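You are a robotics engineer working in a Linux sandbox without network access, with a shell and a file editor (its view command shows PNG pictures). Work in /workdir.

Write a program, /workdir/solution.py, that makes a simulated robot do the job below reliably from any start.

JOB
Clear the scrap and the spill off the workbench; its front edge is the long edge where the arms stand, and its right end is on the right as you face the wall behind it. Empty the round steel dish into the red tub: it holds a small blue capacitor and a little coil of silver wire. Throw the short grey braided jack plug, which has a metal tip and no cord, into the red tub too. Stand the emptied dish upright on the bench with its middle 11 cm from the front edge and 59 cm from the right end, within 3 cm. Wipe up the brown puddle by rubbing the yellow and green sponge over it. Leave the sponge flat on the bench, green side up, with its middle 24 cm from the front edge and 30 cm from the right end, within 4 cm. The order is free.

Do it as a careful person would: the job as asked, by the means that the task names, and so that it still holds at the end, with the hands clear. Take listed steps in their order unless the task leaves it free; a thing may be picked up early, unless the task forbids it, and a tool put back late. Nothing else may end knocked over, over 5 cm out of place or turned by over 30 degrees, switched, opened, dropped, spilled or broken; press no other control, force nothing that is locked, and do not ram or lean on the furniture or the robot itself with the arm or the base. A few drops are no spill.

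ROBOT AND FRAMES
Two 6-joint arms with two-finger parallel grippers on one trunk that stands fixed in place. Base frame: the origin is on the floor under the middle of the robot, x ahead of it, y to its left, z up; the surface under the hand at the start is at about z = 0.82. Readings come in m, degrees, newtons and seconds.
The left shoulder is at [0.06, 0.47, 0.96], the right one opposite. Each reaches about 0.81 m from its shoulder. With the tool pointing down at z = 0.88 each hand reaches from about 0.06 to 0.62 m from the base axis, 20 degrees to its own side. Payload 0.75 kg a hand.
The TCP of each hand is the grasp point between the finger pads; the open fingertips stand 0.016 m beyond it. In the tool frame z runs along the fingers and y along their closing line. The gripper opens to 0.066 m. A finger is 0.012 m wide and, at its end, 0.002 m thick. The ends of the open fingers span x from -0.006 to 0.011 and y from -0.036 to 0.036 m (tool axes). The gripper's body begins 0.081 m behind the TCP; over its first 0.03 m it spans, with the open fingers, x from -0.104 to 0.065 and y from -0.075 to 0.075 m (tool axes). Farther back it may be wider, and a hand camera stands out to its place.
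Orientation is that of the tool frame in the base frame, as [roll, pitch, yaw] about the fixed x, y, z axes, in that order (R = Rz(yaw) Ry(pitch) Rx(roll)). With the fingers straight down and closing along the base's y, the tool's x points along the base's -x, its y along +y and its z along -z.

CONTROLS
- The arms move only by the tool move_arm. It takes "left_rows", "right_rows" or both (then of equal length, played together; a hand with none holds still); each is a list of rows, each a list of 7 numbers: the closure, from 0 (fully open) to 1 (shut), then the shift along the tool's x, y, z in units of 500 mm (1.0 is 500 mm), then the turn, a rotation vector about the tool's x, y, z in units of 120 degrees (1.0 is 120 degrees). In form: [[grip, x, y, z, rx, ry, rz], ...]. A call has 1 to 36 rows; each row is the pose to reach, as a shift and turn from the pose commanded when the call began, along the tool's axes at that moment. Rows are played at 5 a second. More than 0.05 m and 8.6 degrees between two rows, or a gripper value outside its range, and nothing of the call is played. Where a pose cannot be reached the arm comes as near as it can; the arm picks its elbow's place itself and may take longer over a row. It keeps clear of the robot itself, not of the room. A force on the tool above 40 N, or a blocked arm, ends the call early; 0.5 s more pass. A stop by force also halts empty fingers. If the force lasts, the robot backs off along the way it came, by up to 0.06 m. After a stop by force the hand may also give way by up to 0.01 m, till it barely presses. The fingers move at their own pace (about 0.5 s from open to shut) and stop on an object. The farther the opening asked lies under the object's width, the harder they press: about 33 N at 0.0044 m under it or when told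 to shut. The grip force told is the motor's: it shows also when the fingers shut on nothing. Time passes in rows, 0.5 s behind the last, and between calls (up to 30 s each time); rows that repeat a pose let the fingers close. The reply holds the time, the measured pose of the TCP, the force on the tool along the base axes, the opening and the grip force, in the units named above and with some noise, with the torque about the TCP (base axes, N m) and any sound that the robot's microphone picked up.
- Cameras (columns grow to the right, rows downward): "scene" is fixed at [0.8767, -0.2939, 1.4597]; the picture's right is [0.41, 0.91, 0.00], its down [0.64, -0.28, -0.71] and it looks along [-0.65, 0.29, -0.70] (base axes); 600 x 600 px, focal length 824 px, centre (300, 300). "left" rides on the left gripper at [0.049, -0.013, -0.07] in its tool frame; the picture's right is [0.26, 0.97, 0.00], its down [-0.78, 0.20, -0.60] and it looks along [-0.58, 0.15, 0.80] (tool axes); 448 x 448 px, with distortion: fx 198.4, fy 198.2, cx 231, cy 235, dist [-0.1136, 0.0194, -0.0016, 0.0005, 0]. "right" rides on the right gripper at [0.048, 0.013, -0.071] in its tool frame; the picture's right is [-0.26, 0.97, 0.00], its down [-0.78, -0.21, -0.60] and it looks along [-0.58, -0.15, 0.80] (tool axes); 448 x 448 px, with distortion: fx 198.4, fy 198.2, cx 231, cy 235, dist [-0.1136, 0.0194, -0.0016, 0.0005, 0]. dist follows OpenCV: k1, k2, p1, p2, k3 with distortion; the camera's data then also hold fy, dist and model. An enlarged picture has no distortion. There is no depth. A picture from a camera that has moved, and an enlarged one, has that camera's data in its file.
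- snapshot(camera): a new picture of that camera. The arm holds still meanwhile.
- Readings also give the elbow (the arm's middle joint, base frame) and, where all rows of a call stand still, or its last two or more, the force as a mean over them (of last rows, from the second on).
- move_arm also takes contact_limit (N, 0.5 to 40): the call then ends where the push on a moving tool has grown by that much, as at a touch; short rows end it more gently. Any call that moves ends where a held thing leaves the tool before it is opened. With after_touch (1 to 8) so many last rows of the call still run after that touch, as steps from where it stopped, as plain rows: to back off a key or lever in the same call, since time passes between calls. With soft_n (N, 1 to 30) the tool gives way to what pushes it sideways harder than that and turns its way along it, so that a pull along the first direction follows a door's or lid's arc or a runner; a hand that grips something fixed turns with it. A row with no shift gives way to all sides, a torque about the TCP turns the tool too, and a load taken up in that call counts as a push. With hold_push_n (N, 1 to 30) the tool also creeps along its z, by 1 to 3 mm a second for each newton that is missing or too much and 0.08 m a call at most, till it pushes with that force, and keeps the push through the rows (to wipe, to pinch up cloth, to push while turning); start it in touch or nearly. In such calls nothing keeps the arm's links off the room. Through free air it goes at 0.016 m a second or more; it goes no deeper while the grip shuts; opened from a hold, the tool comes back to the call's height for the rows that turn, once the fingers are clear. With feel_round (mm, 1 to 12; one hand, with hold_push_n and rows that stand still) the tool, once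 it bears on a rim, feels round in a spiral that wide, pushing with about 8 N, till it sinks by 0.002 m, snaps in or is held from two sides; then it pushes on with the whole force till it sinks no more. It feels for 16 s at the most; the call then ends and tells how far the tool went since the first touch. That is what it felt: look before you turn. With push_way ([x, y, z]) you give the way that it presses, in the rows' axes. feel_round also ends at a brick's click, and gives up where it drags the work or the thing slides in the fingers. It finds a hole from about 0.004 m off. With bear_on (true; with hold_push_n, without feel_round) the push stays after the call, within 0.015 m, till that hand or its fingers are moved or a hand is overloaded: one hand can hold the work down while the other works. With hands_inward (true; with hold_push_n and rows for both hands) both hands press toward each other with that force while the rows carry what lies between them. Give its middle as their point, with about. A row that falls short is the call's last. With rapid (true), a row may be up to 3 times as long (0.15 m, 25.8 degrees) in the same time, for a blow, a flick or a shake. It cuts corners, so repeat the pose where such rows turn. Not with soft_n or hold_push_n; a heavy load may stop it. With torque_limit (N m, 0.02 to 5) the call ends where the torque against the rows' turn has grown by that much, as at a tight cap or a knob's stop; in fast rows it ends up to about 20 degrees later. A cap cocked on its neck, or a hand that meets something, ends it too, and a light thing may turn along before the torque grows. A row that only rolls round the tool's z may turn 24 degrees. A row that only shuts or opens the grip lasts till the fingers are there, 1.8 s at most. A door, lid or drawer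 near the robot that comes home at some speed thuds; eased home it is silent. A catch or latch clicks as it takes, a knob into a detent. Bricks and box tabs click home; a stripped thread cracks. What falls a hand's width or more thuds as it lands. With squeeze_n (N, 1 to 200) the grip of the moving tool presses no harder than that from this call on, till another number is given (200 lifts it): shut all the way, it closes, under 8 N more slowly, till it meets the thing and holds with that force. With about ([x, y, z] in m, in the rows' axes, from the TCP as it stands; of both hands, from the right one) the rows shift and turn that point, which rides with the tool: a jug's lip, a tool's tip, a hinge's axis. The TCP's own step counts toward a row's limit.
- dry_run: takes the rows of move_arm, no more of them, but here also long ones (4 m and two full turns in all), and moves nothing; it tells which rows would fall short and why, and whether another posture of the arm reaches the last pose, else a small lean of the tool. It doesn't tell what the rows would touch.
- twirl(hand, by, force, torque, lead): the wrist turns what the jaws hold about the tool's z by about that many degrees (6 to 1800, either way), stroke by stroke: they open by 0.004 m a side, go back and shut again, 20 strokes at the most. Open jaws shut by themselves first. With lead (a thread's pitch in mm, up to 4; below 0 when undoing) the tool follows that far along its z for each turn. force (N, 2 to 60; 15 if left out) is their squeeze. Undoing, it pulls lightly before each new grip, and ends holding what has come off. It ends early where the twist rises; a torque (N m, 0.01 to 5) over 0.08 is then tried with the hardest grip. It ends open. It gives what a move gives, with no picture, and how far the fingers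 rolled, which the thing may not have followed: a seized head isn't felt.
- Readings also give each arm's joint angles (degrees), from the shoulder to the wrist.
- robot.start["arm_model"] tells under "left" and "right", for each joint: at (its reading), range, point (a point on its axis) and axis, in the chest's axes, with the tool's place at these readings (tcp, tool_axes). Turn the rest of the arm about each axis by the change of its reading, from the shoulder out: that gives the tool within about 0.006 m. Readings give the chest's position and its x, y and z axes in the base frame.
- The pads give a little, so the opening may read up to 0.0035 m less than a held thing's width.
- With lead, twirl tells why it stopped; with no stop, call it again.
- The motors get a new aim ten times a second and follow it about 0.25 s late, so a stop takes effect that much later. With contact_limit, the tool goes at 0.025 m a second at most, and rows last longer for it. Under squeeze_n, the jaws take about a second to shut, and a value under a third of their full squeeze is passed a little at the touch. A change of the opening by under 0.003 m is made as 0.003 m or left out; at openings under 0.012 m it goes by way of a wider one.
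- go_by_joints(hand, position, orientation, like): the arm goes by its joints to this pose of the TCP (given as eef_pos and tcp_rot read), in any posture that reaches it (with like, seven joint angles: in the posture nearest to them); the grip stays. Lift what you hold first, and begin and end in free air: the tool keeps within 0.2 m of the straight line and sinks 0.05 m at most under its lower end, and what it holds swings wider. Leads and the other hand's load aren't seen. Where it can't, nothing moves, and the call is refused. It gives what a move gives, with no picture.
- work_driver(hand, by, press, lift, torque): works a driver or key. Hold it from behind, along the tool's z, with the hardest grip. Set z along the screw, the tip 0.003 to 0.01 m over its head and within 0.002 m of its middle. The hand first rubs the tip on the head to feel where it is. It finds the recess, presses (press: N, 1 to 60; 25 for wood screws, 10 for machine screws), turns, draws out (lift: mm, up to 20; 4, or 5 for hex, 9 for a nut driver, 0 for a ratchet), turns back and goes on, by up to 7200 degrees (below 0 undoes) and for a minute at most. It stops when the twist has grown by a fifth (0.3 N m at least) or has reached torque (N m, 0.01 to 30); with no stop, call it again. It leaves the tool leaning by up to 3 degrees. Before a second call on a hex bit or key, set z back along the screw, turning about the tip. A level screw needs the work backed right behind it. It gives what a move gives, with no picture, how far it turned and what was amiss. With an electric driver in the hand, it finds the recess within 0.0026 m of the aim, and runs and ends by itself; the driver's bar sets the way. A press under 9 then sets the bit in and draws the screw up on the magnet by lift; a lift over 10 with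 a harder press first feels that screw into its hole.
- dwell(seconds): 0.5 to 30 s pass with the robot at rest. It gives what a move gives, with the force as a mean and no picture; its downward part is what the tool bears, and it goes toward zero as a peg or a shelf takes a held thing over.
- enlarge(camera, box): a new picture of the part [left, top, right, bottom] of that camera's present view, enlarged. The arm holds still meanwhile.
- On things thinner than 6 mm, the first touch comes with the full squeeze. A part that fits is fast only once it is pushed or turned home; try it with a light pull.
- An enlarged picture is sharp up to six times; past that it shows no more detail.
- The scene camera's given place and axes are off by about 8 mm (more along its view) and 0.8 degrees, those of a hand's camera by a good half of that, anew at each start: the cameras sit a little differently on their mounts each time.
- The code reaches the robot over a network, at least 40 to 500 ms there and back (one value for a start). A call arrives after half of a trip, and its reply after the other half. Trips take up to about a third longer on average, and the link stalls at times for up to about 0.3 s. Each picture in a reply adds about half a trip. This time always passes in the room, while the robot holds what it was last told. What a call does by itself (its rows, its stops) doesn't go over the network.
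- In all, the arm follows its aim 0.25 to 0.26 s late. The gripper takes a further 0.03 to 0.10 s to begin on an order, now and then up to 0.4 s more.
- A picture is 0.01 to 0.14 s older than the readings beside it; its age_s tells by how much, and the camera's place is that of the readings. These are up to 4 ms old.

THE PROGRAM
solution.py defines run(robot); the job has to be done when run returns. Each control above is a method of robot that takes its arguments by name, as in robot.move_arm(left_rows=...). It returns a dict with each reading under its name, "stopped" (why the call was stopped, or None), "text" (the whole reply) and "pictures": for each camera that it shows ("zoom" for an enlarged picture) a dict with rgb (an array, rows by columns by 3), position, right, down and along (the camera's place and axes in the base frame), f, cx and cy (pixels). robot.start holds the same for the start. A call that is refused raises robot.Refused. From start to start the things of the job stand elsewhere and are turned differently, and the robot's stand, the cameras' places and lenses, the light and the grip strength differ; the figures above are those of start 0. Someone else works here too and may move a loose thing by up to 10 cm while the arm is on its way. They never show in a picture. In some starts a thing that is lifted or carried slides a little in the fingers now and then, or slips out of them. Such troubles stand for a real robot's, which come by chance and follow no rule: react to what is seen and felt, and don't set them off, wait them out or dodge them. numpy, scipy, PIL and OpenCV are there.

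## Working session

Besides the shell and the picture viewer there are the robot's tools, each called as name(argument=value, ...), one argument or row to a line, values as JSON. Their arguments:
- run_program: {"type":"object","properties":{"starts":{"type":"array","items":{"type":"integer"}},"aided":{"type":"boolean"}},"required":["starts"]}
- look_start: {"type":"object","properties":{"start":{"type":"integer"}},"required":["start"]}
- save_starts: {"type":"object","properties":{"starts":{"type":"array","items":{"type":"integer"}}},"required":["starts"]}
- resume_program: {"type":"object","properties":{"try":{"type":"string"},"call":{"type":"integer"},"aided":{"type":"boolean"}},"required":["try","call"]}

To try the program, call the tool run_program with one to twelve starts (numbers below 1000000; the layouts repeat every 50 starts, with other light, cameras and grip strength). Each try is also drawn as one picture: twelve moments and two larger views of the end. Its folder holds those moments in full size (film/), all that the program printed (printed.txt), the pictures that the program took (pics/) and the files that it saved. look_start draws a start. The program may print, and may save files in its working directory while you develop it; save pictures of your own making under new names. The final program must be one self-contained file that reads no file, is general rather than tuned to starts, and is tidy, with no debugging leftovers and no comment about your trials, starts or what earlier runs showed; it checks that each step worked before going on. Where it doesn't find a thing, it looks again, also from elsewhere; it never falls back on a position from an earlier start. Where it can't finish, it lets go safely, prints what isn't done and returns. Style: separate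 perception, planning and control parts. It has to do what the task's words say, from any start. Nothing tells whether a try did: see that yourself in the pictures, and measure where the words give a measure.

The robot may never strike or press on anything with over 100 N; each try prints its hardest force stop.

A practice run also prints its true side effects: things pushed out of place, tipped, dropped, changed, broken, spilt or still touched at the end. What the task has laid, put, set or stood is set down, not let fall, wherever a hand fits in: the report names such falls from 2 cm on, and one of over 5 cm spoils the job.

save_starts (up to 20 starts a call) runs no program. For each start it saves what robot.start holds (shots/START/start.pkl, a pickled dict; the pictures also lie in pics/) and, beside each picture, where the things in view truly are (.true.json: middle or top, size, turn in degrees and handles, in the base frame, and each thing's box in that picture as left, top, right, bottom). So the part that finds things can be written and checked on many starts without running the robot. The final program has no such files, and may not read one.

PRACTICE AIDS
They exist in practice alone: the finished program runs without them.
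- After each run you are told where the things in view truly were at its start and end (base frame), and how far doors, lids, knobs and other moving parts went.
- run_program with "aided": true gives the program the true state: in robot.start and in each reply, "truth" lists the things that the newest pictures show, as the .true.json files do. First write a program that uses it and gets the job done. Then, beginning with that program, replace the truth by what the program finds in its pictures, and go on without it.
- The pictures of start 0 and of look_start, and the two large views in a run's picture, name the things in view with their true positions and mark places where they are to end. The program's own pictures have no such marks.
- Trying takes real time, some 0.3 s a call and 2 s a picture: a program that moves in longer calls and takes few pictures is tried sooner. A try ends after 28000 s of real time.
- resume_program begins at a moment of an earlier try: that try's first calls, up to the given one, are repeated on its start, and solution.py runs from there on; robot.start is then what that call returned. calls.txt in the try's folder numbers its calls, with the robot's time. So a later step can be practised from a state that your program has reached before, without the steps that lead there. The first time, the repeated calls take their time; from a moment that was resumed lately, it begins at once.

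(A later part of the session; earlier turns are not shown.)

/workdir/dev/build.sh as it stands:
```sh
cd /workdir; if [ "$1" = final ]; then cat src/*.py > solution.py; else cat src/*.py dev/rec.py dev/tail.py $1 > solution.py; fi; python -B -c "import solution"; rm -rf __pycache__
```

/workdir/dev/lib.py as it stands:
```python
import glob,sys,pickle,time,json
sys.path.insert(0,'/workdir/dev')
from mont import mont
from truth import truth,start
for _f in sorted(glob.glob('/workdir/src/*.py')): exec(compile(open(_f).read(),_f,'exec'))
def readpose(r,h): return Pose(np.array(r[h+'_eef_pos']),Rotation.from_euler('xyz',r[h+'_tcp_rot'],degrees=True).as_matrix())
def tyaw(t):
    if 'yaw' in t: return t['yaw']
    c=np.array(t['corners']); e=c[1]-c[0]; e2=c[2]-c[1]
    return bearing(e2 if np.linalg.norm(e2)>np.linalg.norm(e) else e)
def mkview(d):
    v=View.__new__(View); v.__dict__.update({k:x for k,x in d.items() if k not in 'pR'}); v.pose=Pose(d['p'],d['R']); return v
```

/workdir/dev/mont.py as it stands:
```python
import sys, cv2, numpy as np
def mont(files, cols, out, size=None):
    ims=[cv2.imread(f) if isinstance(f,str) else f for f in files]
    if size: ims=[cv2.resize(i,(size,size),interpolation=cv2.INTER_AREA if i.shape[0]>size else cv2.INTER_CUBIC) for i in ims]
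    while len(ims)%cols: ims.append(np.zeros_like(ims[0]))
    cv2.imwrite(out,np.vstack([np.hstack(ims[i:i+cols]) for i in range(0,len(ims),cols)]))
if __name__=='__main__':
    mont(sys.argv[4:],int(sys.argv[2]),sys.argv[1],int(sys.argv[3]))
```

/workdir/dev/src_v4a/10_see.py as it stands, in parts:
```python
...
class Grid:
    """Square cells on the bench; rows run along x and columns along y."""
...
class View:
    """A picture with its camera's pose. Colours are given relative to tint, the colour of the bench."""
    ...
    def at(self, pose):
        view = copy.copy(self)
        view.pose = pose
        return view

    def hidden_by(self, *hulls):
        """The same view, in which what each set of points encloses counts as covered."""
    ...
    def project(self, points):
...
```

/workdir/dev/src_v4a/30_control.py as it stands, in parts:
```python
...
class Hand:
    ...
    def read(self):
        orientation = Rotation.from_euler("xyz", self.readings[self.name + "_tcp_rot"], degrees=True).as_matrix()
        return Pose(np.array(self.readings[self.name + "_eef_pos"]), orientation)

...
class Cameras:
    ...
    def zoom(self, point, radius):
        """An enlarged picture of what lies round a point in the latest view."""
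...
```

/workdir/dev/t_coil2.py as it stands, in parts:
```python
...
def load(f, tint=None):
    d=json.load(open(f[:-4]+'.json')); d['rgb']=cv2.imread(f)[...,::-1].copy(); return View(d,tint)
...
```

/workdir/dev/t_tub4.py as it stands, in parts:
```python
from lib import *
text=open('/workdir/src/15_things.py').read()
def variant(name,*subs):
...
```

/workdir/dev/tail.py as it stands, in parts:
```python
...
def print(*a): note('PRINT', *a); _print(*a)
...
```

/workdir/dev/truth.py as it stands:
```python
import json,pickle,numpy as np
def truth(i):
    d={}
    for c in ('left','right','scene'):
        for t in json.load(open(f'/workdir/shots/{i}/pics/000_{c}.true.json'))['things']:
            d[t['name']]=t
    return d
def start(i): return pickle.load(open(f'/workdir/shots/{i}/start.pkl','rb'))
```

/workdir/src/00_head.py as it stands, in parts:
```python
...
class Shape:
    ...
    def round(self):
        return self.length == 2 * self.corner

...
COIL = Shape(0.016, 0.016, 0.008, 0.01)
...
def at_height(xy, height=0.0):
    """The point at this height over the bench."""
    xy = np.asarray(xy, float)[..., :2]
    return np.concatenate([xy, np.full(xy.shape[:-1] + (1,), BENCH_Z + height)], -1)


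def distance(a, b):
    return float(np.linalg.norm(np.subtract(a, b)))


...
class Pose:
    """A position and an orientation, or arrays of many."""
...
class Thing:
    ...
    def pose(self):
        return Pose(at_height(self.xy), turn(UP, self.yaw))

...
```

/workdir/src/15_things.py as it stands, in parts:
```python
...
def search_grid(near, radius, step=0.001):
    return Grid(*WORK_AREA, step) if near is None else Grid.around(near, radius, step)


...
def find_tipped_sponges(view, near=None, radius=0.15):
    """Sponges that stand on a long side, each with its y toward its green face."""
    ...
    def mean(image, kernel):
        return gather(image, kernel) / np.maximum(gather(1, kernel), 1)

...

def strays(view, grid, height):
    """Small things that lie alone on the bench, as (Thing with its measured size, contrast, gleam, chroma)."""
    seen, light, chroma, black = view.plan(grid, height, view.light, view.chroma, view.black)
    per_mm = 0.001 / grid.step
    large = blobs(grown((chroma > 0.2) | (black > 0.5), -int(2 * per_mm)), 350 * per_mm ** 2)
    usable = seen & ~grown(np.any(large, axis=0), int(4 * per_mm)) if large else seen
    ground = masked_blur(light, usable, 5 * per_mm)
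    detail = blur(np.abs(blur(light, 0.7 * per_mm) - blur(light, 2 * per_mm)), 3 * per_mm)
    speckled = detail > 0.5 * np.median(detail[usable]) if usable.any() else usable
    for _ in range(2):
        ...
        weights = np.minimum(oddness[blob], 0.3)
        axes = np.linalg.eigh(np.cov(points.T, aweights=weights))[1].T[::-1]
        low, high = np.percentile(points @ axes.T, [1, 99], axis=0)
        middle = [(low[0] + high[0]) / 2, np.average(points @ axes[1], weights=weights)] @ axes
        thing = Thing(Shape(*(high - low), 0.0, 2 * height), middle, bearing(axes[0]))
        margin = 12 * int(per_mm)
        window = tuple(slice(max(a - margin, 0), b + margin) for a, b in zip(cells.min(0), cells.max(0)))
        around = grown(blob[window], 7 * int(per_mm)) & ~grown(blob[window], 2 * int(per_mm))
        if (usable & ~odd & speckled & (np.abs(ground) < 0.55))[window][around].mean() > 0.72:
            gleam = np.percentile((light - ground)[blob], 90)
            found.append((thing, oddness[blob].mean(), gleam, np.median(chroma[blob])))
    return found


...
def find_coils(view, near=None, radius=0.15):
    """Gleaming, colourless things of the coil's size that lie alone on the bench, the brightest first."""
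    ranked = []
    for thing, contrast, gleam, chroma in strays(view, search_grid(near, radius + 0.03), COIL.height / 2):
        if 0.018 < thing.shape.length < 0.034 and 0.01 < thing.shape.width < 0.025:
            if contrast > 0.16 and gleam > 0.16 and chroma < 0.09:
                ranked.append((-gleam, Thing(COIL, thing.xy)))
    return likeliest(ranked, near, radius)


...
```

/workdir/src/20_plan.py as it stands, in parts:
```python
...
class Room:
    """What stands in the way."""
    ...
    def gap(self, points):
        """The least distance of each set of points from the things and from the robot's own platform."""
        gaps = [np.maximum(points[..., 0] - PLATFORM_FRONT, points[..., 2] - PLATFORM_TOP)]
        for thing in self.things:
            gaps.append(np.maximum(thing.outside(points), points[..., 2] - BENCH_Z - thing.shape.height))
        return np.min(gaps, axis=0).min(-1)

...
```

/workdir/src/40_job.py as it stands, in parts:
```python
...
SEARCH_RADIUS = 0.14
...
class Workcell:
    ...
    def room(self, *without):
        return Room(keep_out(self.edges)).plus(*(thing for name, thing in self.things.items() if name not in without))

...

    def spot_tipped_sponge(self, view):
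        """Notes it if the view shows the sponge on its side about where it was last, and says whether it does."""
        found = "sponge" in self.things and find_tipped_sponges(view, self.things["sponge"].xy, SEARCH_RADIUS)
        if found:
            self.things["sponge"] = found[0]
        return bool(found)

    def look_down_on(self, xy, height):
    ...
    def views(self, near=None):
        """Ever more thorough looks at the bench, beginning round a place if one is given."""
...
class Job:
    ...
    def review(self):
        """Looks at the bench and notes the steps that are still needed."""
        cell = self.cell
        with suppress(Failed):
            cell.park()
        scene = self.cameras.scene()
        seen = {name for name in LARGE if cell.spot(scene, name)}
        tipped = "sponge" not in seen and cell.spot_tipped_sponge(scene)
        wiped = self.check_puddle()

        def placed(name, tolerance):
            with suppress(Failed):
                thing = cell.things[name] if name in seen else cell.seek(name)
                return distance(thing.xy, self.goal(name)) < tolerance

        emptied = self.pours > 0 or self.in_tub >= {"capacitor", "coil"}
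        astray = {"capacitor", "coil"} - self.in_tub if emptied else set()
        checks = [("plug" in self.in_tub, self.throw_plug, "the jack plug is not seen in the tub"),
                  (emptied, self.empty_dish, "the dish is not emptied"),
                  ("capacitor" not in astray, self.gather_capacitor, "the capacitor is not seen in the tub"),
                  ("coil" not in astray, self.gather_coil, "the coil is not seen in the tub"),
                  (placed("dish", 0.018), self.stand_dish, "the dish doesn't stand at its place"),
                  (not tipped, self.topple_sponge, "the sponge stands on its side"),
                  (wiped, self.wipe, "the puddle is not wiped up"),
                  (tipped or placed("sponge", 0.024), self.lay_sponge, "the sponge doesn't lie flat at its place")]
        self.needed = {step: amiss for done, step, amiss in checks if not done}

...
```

resume_program(
  try="051_start731",
  call=326,
  aided=true,
)

```text
start 731: the program ran to its end; ended at 910 s after 72 calls; force stops 0; side effects: none; picture: runs/055_start731/film.png
truly, at the start (base frame, m): blue capacitor middle [0.547, -0.074, 0.83], turned -90.0 degrees; red battery recycling tub middle [0.512, 0.105, 0.847], turned 179.0 degrees; tinned wire coil middle [0.515, -0.08, 0.827], turned -90.0 degrees; braided jack plug middle [0.347, 0.166, 0.824], turned -88.0 degrees; steel dish middle [0.53, -0.08, 0.834], turned -90.0 degrees; sponge middle [0.497, -0.172, 0.836]; microfibre cloth middle [0.418, -0.332, 0.823], its own corners [[0.325, -0.235, 0.823], [0.319, -0.42, 0.823], [0.505, -0.427, 0.823], [0.511, -0.241, 0.823]], 100% lying open; bench cleaner bottle trigger middle [0.6, -0.389, 1.0], turned to -0.0 degrees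 (shut 0.0, open 20.0); bench cleaner bottle middle [0.6, -0.42, 0.932], turned -90.0 degrees; flux brush middle [0.631, -0.32, 0.828], turned -10.0 degrees; flux pen's cap middle [0.692, -0.181, 0.826], turned 0.0 degrees; green filter board middle [0.65, -0.03, 0.826], turned -82.0 degrees; flux pen middle [0.692, -0.134, 0.826], turned 0.0 degrees; soldering iron middle [0.786, -0.2, 0.9], turned 0.0 degrees
truly, at the end (base frame, m): blue capacitor middle [0.528, -0.035, 0.826], turned 180.0 degrees; red battery recycling tub middle [0.512, 0.105, 0.847], turned 179.0 degrees; tinned wire coil middle [0.515, -0.068, 0.828], turned 134.0 degrees; braided jack plug middle [0.517, 0.099, 0.826], turned -39.0 degrees; steel dish middle [0.399, 0.1, 0.834], turned -63.0 degrees; workbench front strip top [0.415, 0.4, 0.82], turned -90.0 degrees; sponge middle [0.535, -0.19, 0.836]; microfibre cloth middle [0.418, -0.332, 0.823], its own corners [[0.325, -0.235, 0.823], [0.319, -0.42, 0.823], [0.505, -0.427, 0.823], [0.511, -0.241, 0.823]], 100% lying open; bench cleaner bottle trigger middle [0.6, -0.389, 1.0], turned to -0.0 degrees (shut 0.0, open 20.0); bench cleaner bottle middle [0.6, -0.42, 0.932], turned -90.0 degrees
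truly, parts that move: bench cleaner bottle trigger turns from 0 (shut) to 20 (open) degrees: -0 at the start, -0 to -0 on the way, -0 at the end
Done.
```

```bash
cd /workdir; python - <<'E'
def sub(f,a,b):
    s=open(f).read(); assert s.count(a)==1,(f,a,s.count(a)); open(f,'w').write(s.replace(a,b))
sub('src/40_job.py','''    def spot_tipped_sponge(self, view):
        """Notes it if the view shows the sponge on its side about where it was last, and says whether it does."""
        found = "sponge" in self.things and find_tipped_sponges(view, self.things["sponge"].xy, SEARCH_RADIUS)
        if found:
            self.things["sponge"] = found[0]
        return bool(found)
''','''    def spot_tipped_sponge(self):
        """Notes it if the latest view shows the sponge on its side about where it was; says whether it does."""
        if "sponge" in self.things:
            near = self.things["sponge"].xy
            for thing in find_tipped_sponges(self.cameras.zoom(at_height(near, 0.03), 0.16), near, SEARCH_RADIUS):
                self.things["sponge"] = thing
                return True
        return False
''')
sub('src/40_job.py','''cell.spot_tipped_sponge(scene)''','''cell.spot_tipped_sponge()''')
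E
cat > dev/t_tipped3.py <<'E'
import sys; sys.path.insert(0,'/workdir/dev')
from lib import *
L=pickle.load(open('/workdir/runs/051_start731/log.pkl','rb')); last=None; res=[]
for e in L:
    if e[0]=='view': last=e[2]
    if e[0]=='enlarge' and e[2]['camera']=='scene' and e[1]>326 and len(res)<25:
        v=View(e[3]['pictures']['zoom'],last['tint']).at(Pose(last['p'],last['R']))
        uv=v.project(np.array([.49,-.18,.85]))
        if np.all((uv>.25*v.rgb.shape[0])&(uv<.75*v.rgb.shape[0])):
            res.append([(np.round(t.xy,3).tolist(),round(t.yaw)) for t in find_tipped_sponges(v,np.array([.498,-.172]),.14)])
print(res)
E
python -B dev/t_tipped3.py; grep -n "STEP\|PRINT\|straddle" runs/055_start731/notes.txt
```

```text
[[([0.492, -0.181], 168)], [([0.492, -0.181], 168)], [([0.492, -0.181], 168)], [([0.492, -0.181], 168)], [([0.492, -0.181], 168)], [([0.492, -0.181], 168)], [([0.492, -0.181], 168)], [([0.492, -0.181], 168)], [([0.492, -0.181], 168)], [([0.492, -0.181], 169)], [([0.492, -0.181], 168)], [([0.492, -0.181], 168)], [([0.492, -0.181], 168)], [([0.492, -0.181], 168)], [([0.492, -0.181], 168)], [([0.492, -0.181], 168)], [([0.492, -0.181], 168)], [([0.492, -0.181], 168)], [([0.492, -0.181], 168)], [([0.492, -0.181], 168)], [([0.492, -0.181], 168)], [([0.492, -0.181], 168)], [([0.492, -0.181], 168)], [([0.492, -0.181], 168)], [([0.492, -0.181], 168)]]
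13: 19 736.7 #### STEP <lambda>
18: 22 736.7 #### STEP topple_sponge
29: 31 797.4 #### STEP wipe
31: 32 797.4 plan_straddle right 0.4515 Pose([ 0.0006 -0.008   0.0259] yaw -180.0 tilt 12.0)
72: 72 907.8 PRINT Done.
```

View /workdir/runs/055_start731/film.png

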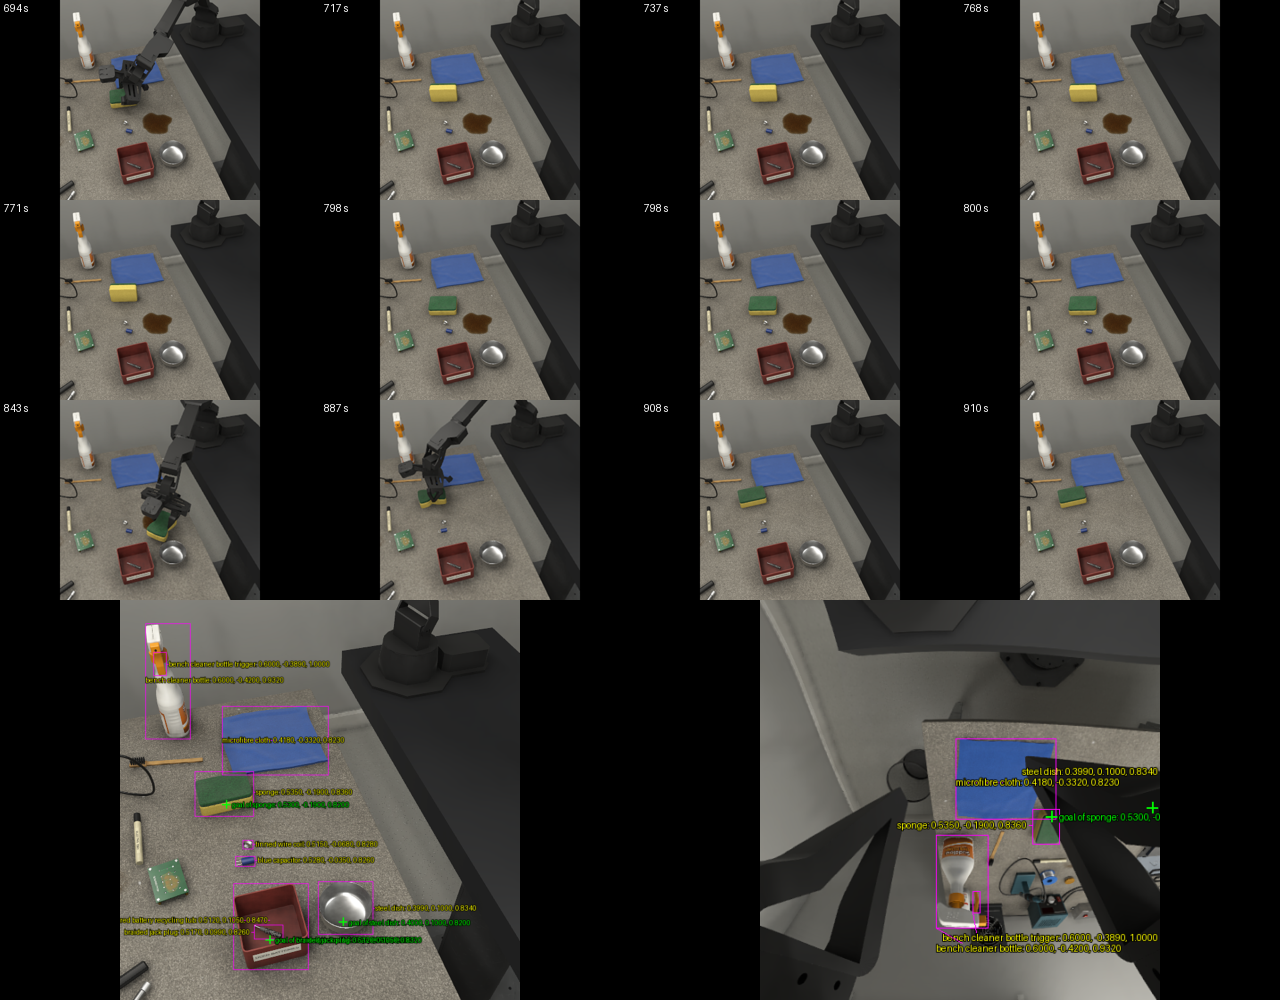

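```bash
cd /workdir; sed -i 's/v.shows(uv),/v.shows(uv[None])[0],/' dev/t_coil3.py; python -B dev/t_coil3.py 051_start731 288 301; python -B dev/t_coil3.py 051_start727 257 300
```

```text
288 scene [ 0.497 -0.116] shown True gap 0.023 [array([ 0.497, -0.113])]
    cand [ 0.498 -0.113] [0.023 0.022] usable 0.76 notodd 1.00 speck 1.00 ground 1.00 all 0.76 contrast 0.31 gleam 0.61 chroma 0.04
289 scene* [ 0.497 -0.116] shown True gap 0.023 [array([ 0.497, -0.113])]
    cand [ 0.497 -0.113] [0.024 0.022] usable 0.99 notodd 1.00 speck 1.00 ground 1.00 all 0.99 contrast 0.28 gleam 0.45 chroma 0.04
290 scene [ 0.497 -0.116] shown True gap 0.023 [array([ 0.498, -0.113])]
    cand [ 0.498 -0.113] [0.024 0.021] usable 0.76 notodd 1.00 speck 1.00 ground 1.00 all 0.76 contrast 0.30 gleam 0.59 chroma 0.03
291 scene [ 0.497 -0.116] shown True gap 0.023 [array([ 0.498, -0.113])]
    cand [ 0.498 -0.113] [0.024 0.022] usable 0.76 notodd 1.00 speck 1.00 ground 1.00 all 0.76 contrast 0.31 gleam 0.59 chroma 0.04
292 scene* [ 0.497 -0.116] shown True gap 0.023 [array([ 0.497, -0.113])]
    cand [ 0.497 -0.113] [0.024 0.022] usable 0.99 notodd 1.00 speck 1.00 ground 1.00 all 0.99 contrast 0.28 gleam 0.45 chroma 0.04
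295 right [ 0.497 -0.116] shown True gap 0.023 []
    cand [ 0.497 -0.118] [0.025 0.018] usable 0.64 notodd 1.00 speck 1.00 ground 1.00 all 0.64 contrast 0.34 gleam 0.53 chroma 0.02
296 scene [ 0.497 -0.116] shown True gap 0.023 [array([ 0.499, -0.114])]
    cand [ 0.499 -0.114] [0.025 0.023] usable 0.75 notodd 1.00 speck 1.00 ground 1.00 all 0.75 contrast 0.34 gleam 0.68 chroma 0.04
297 scene* [ 0.497 -0.116] shown True gap 0.023 [array([ 0.497, -0.113])]
    cand [ 0.497 -0.113] [0.024 0.023] usable 0.97 notodd 1.00 speck 1.00 ground 1.00 all 0.97 contrast 0.29 gleam 0.53 chroma 0.05
299 right [ 0.497 -0.116] shown True gap 0.023 []
    cand [ 0.498 -0.116] [0.025 0.015] usable 0.61 notodd 1.00 speck 1.00 ground 1.00 all 0.61 contrast 0.34 gleam 0.52 chroma 0.02
300 scene [ 0.497 -0.116] shown True gap 0.023 []
    cand [ 0.5   -0.116] [0.029 0.024] usable 0.70 notodd 1.00 speck 1.00 ground 1.00 all 0.70 contrast 0.34 gleam 0.67 chroma 0.04
301 scene* [ 0.497 -0.116] shown True gap 0.023 []
    cand [ 0.501 -0.116] [0.035 0.024] usable 0.78 notodd 1.00 speck 1.00 ground 0.87 all 0.74 contrast 0.30 gleam 0.63 chroma 0.04
257 scene* [0.401 0.027] shown True gap 0.060 []
    cand [0.407 0.031] [0.02  0.017] usable 0.40 notodd 0.99 speck 1.00 ground 1.00 all 0.39 contrast 0.58 gleam -0.06 chroma 0.08
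260 left [0.401 0.027] shown True gap 0.060 []
    cand [0.408 0.032] [0.02  0.019] usable 0.39 notodd 1.00 speck 1.00 ground 1.00 all 0.39 contrast 0.53 gleam 0.11 chroma 0.05
271 scene [0.401 0.027] shown True gap 0.060 []
    cand [0.406 0.031] [0.021 0.015] usable 0.39 notodd 1.00 speck 1.00 ground 1.00 all 0.39 contrast 0.79 gleam 0.34 chroma 0.08
273 scene* [0.401 0.027] shown True gap 0.060 []
    cand [0.407 0.031] [0.02  0.016] usable 0.39 notodd 0.99 speck 1.00 ground 1.00 all 0.38 contrast 0.60 gleam -0.04 chroma 0.09
276 scene* [0.401 0.027] shown True gap 0.060 []
    cand [0.407 0.031] [0.019 0.016] usable 0.39 notodd 1.00 speck 1.00 ground 1.00 all 0.39 contrast 0.61 gleam -0.06 chroma 0.09
277 scene* [0.401 0.027] shown True gap 0.060 []
    cand [0.407 0.031] [0.02  0.016] usable 0.40 notodd 1.00 speck 1.00 ground 1.00 all 0.40 contrast 0.60 gleam -0.01 chroma 0.09
279 right [0.401 0.027] shown True gap 0.060 []
    cand [0.4   0.023] [0.036 0.018] usable 0.35 notodd 0.99 speck 0.99 ground 1.00 all 0.34 contrast 0.36 gleam 0.22 chroma 0.06
281 right [0.401 0.027] shown True gap 0.060 []
    cand [0.402 0.025] [0.031 0.018] usable 0.34 notodd 0.99 speck 1.00 ground 1.00 all 0.33 contrast 0.37 gleam 0.22 chroma 0.06
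283 right [0.401 0.027] shown True gap 0.060 []
285 right [0.401 0.027] shown True gap 0.060 []
290 left [0.401 0.027] shown False gap 0.060 []
    cand [0.401 0.04 ] [0.033 0.014] usable 0.47 notodd 1.00 speck 1.00 ground 1.00 all 0.47 contrast 0.47 gleam 0.40 chroma 0.06
292 left [0.401 0.027] shown True gap 0.060 []
    cand [0.401 0.04 ] [0.033 0.014] usable 0.45 notodd 1.00 speck 1.00 ground 1.00 all 0.45 contrast 0.44 gleam 0.43 chroma 0.06
```

```bash
cd /workdir; python -B dev/t_coil3.py 051_start727 402 450 | head -50; cat dev/t_coil2.py | head -40
```

```text
403 scene [0.319 0.102] shown False gap 0.019 []
404 scene* [0.319 0.102] shown True gap 0.019 []
    cand [0.323 0.101] [0.024 0.011] usable 0.50 notodd 1.00 speck 1.00 ground 1.00 all 0.50 contrast 0.29 gleam 0.12 chroma 0.02
407 left [0.319 0.102] shown True gap 0.019 []
    cand [0.324 0.101] [0.027 0.012] usable 0.62 notodd 1.00 speck 1.00 ground 1.00 all 0.62 contrast 0.30 gleam 0.33 chroma 0.02
409 left [0.319 0.102] shown True gap 0.019 []
    cand [0.324 0.101] [0.027 0.013] usable 0.63 notodd 1.00 speck 1.00 ground 1.00 all 0.63 contrast 0.29 gleam 0.35 chroma 0.02
418 scene [0.319 0.102] shown False gap 0.019 []
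420 scene* [0.319 0.102] shown True gap 0.019 []
    cand [0.322 0.101] [0.024 0.01 ] usable 0.60 notodd 1.00 speck 1.00 ground 1.00 all 0.60 contrast 0.30 gleam 0.18 chroma 0.02
421 scene* [0.319 0.102] shown True gap 0.019 []
    cand [0.322 0.101] [0.023 0.01 ] usable 0.60 notodd 1.00 speck 1.00 ground 1.00 all 0.60 contrast 0.33 gleam 0.07 chroma 0.02
423 scene* [0.319 0.102] shown False gap 0.019 []
    cand [0.326 0.1  ] [0.017 0.009] usable 0.47 notodd 1.00 speck 1.00 ground 1.00 all 0.47 contrast 0.29 gleam 0.07 chroma 0.02
424 scene* [0.319 0.102] shown True gap 0.019 []
    cand [0.322 0.101] [0.023 0.009] usable 0.47 notodd 1.00 speck 1.00 ground 1.00 all 0.47 contrast 0.31 gleam 0.14 chroma 0.02
430 right [0.319 0.102] shown True gap 0.019 []
    cand [0.321 0.103] [0.028 0.022] usable 0.68 notodd 0.99 speck 1.00 ground 1.00 all 0.67 contrast 0.21 gleam 0.25 chroma 0.03
432 right [0.319 0.102] shown True gap 0.019 []
    cand [0.317 0.108] [0.045 0.027] usable 0.64 notodd 1.00 speck 1.00 ground 1.00 all 0.64 contrast 0.20 gleam 0.27 chroma 0.02
437 left [0.319 0.102] shown True gap 0.019 []
    cand [0.318 0.104] [0.026 0.012] usable 0.62 notodd 1.00 speck 1.00 ground 1.00 all 0.62 contrast 0.29 gleam 0.30 chroma 0.03
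439 left [0.319 0.102] shown True gap 0.019 []
    cand [0.318 0.104] [0.025 0.012] usable 0.63 notodd 1.00 speck 1.00 ground 1.00 all 0.63 contrast 0.32 gleam 0.30 chroma 0.03
from lib import *
def load(f, tint=None):
    d=json.load(open(f[:-4]+'.json')); d['rgb']=cv2.imread(f)[...,::-1].copy(); return View(d,tint)
if __name__=='__main__':
  for run,lo,hi,xy in (('043_start1338',140,283,(0.541,-0.22)),):
    tints={}
    for f in sorted(glob.glob('/workdir/runs/%s/pics/*.png'%run)):
        n,kind=f.split('/')[-1][:-4].split('_'); n=int(n)
        if kind!='zoom': cam=kind
        v=load(f,tints.get(cam)); tints[cam]=v.tint
        if not lo<=n<=hi or not v.shows(v.project(at_height(np.array([xy]))))[0]: continue
        S=[s for s in strays(v,Grid.around(np.array(xy),0.09),0.005) if distance(s[0].xy,xy)<0.04]
        ff=lambda s:'(%.3f %.3f L%.0f W%.0f o%.2f g%.2f c%.2f)'%(*s[0].xy,s[0].shape.length*1e3,s[0].shape.width*1e3,*s[1:])
        print(n,cam,kind,'%.1f'%(v.pixel_size(at_height(xy))*1e3),[ff(s) for s in S])
```

```bash
cd /workdir; python - <<'E'
def sub(f,a,b):
    s=open(f).read(); assert s.count(a)==1,(f,a,s.count(a)); open(f,'w').write(s.replace(a,b))
sub('src/15_things.py','''def strays(view, grid, height):
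    """Small things that lie alone on the bench, as (Thing with its measured size, contrast, gleam, chroma)."""''','''def strays(view, grid, height, bare_share=0.72):
    """Small things with mostly bare bench round them, as (Thing with its measured size, contrast, gleam, chroma)."""''')
sub('src/15_things.py','''[window][around].mean() > 0.72:''','''[window][around].mean() > bare_share:''')
sub('src/15_things.py','''search_grid(near, radius + 0.03), COIL.height / 2):''','''search_grid(near, radius + 0.03), COIL.height / 2, 0.57):''')
E
cat > dev/t_coil4.py <<'E'
import sys; sys.path.insert(0,'/workdir/dev')
from t_coil3 import *
from multiprocessing import Pool
def one(run):
    out=Counter(); fp=[]
    t0=pickle.load(open(f'/workdir/runs/{run}/log.pkl','rb'))[0][3]['truth']
    d=[t for t in t0 if t['name']=='steel dish'][0]['centre']; front=d[0]-.24
    for n,h,v,tr in views(run):
        if n<100 or n>460 or n%2: continue
        big=large(tr); room=Room(big); v=v.hidden_by(*(t.hull for t in big)); TRUE=np.array(tr['tinned wire coil']['centre'][:2])
        for share in (.72,.57):
            for th,co,gl,ch in strays(v,Grid((front,-.4),(front+.37,.4)),COIL.height/2,share):
                if .018<th.shape.length<.034 and .01<th.shape.width<.025 and co>.16 and gl>.16 and ch<.09 and front<th.xy[0]<front+.35 and room.gap(th.pose.p[None])>.003:
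                    ok=distance(th.xy,TRUE)<.015; out[share,ok]+=1
                    if not ok and share==.57: fp.append((n,h,np.round(th.xy,2).tolist(),round(float(room.gap(th.pose.p[None])),3)))
        out['views']+=1
    return run,dict(out),fp
if __name__=='__main__':
    runs=[r.split('/')[-1] for r in sorted(glob.glob('/workdir/runs/05[01]_*'))]
    with Pool(4) as p:
        for r in p.imap(one,runs): print(*r,flush=True)
E
nproc; timeout 560 python -B dev/t_coil4.py 2>&1 | cut -c1-420
```

```text
2
050_start700 {(0.72, True): 11, (0.57, True): 38, 'views': 83} []
050_start703 {'views': 25, (0.72, True): 9, (0.57, True): 10} []
050_start706 {(0.72, True): 9, (0.57, True): 13, 'views': 35} []
050_start709 {'views': 37, (0.57, True): 9, (0.72, True): 8} []
050_start712 {'views': 35, (0.57, True): 10, (0.72, True): 5} []
050_start715 {'views': 82, (0.72, True): 8, (0.57, True): 11} []
050_start718 {'views': 31, (0.72, True): 7, (0.57, True): 7} []
050_start721 {'views': 86, (0.57, True): 28} []
050_start724 {'views': 78, (0.72, True): 1, (0.57, True): 1} []
050_start727 {'views': 96, (0.72, False): 1, (0.57, False): 1} [(216, 'left', [0.56, 0.26], 0.113)]
051_start700 {'views': 29, (0.72, True): 16, (0.57, True): 16} []
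051_start721 {(0.72, True): 18, (0.57, True): 21, 'views': 93, (0.57, False): 2} [(252, 'scene*', [0.29, -0.15], 0.011), (312, 'left', [0.49, -0.05], 0.032)]
051_start727 {'views': 83, (0.57, False): 3, (0.72, False): 1} [(222, 'left', [0.56, -0.02], 0.126), (234, 'left', [0.56, -0.05], 0.149), (250, 'left', [0.57, 0.26], 0.115)]
051_start731 {'views': 96, (0.57, True): 63, (0.72, True): 52, (0.72, False): 2, (0.57, False): 2} [(340, 'right', [0.59, -0.4], 0.185), (340, 'right', [0.62, -0.4], 0.197)]
051_start734 {(0.72, True): 12, (0.57, True): 12, 'views': 27} []
051_start737 {'views': 54, (0.57, True): 25, (0.72, True): 8} []
051_start741 {'views': 51, (0.72, True): 12, (0.57, True): 12} []
051_start745 {'views': 27, (0.72, True): 7, (0.57, True): 7} []
```

```bash
cd /workdir; grep -l "refused" runs/*/printed.txt; sed -n 100,118p runs/051_start731/notes.txt | cut -c1-200; cat dev/exp_spill2.py; cat runs/0{32,33,34,36,40,41,42,43}_*/printed.txt | grep -v "^Done" | sort | uniq -c | sort -rn | head -20
```

```text
runs/051_start731/printed.txt
 80 181.2     moved left Pose([0.3945 0.0656 0.8969] yaw -7.5 tilt 32.0) err [1.9 1.2 1.8] [-0.3 -0.3  0.2] F [2, -2.5, 6.7] w 0.0222
 81 181.2   look left 64 Pose([0.3937 0.0683 0.8975] yaw -8.7 tilt 32.9) [-1.5 -1.7 -2. ] [-1.4 -1.1  1. ]
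 81 181.2 find dish [Thing(0.4006 0.1019 0.0)] true [[0.4, 0.102, 0.834], -22, 0]
 82 184.3     moved left Pose([0.3934 0.065  0.8769] yaw -7.5 tilt 32.0) err [-0.1 -1.9 -0.4] [-0.1  0.1 -0. ] F [-6.7, 14.7, 0.8] w 0.0222
 83 184.3   look left 75 Pose([0.3934 0.0632 0.8767] yaw -7.5 tilt 32.0) [-1.4 -1.6 -1.8] [-1.4 -1.2  1. ]
 83 184.3 find dish [Thing(0.4006 0.1016 0.0)] true [[0.4, 0.102, 0.834], -22, 0]
 84 187.8     moved left Pose([0.3934 0.0647 0.8469] yaw -7.5 tilt 32.0) err [-0.6  1.5  0.1] [0.4 0.  0.1] F [0.6, -2.7, 5.3] w 0.0222
 85 187.8   look left 74 Pose([0.3928 0.0661 0.8469] yaw -7.4 tilt 31.9) [-1.5 -1.7 -1.9] [-1.4 -1.2  1. ]
 86 190.3 grip left [0] 0.0042 28.2
 87 192.3     moved left Pose([0.3932 0.0656 0.8704] yaw -7.9 tilt 32.1) err [-0.3  0.7 -1. ] [-0.6  0.1  0. ] F [0.6, 0.1, -9] w 0.0036
 88 192.3   look left 66 Pose([0.3929 0.0659 0.8692] yaw -7.9 tilt 32.1) [-1.5 -2.1 -2.1] [-1.4 -1.2  1. ]
 88 192.3 held [0.4045 0.0997 0.8522] 9.256 true [[0.402, 0.1, 0.853], -25, 8]
 88 192.3 FAKE [ 0.59   -0.2119] 5505
 88 192.3 route 306.8 1.009
 91 218.8     moved left Pose([ 0.5063 -0.2067  0.9253] yaw -62.2 tilt 30.7) err [-65.1 102.2 -22.1] [ 0.2 -0.1 -0.2] F [-2.1, 2.4, 3.6] w 0.0036
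 94 231.4     moved left Pose([ 0.577  -0.2645  0.9633] yaw 17.7 tilt 34.5) err [-163.   184.5  -60.5] [0.7 0.5 0. ] F [-7.7, 6.9, -2.5] w 0.0036
 95 231.4   look left 75 Pose([ 0.4141 -0.0791  0.9011] yaw 19.9 tilt 32.2) [-1.4 -1.2 -3.8] [ 0.9 -0.1  2.8]
 97 242.4 PRINT empty_dish: the left arm refused a move: row 1 steps farther than a row can; nothing moved
 98 243.9     moved left Pose([ 0.4892 -0.1176  0.947 ] yaw 60.1 tilt 49.7) err [-1.   3.6 -3. ] [0.3 0.1 0.4] F [19.5, -17.7, -2.8] w 0.0036
_pp = plan_pour
_bt = Job.bring_to_tub
HOME = []
_ed = Job.empty_dish
def empty_dish(self):
    HOME or HOME.append(self.cell.seek('dish').xy)
    return _ed(self)
Job.empty_dish = empty_dish
def bring_to_tub(self, hand, plan):
    if hand.load.name != 'dish' or self.pours: return _bt(self, hand, plan)
    cell = self.cell; rng = np.random.default_rng(int(abs(REC.start['left_eef_pos'][0]) * 1e4 + abs(REC.start['right_eef_pos'][1]) * 1e7))
    for _ in range(30):
        xy = HOME[0] + rng.uniform((-0.1, -0.15), (0.09, 0.12))
        if cell.room().gap(at_height(xy)[None]) < 0.025: continue
        cost, poses = _pp(hand.arm, cell.room(), replace(cell.things['tub'], xy=xy), hand.load.grip)
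        if cost < 8: break
    note('FAKE', xy, cost); _print('spill at', np.round(xy, 2))
    cell.travel(hand, poses[0]); return poses
Job.bring_to_tub = bring_to_tub
      6 wipe: there is no way to take the sponge
      6 lay_sponge: there is no way to take the sponge
      6 gather_capacitor: the capacitor has been moved
      3 gather_capacitor: the capacitor is out of sight
      3 empty_dish: the tub is out of sight
      2 gather_coil: the tub is out of sight
      2 empty_dish: the dish is not in the fingers
      1 Not done: the puddle is not wiped up; the sponge doesn't lie green side up at its place.
      1 Not done: the capacitor is not seen in the tub.
```

```bash
cd /workdir; sh dev/build.sh final; cp solution.py dev/final_v4.py; awk 'length>120' solution.py; wc -l solution.py; python -m pyflakes solution.py 2>/dev/null; grep -n "open(\|pickle\|truth" solution.py; cat dev/ends.py
```

```text
2002 solution.py
import sys,glob,cv2,numpy as np,os
sys.path.insert(0,'/workdir/dev')
from mont import mont
run=sys.argv[1]; ims=[]
for d in sorted(glob.glob('/workdir/runs/%s_*'%run)):
  for kind in ('scene','zoom'):
    f=sorted(glob.glob(d+'/pics/*_%s.png'%kind))[-1]
    im=cv2.imread(f); im=cv2.resize(im,(300,300),interpolation=cv2.INTER_AREA)
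    cv2.putText(im,d.split('start')[-1]+' '+os.path.basename(f),(4,16),0,0.5,(0,255,255),1); ims.append(im)
mont(ims[::2]+ims[1::2],5,'/workdir/dev/m1.png')
```

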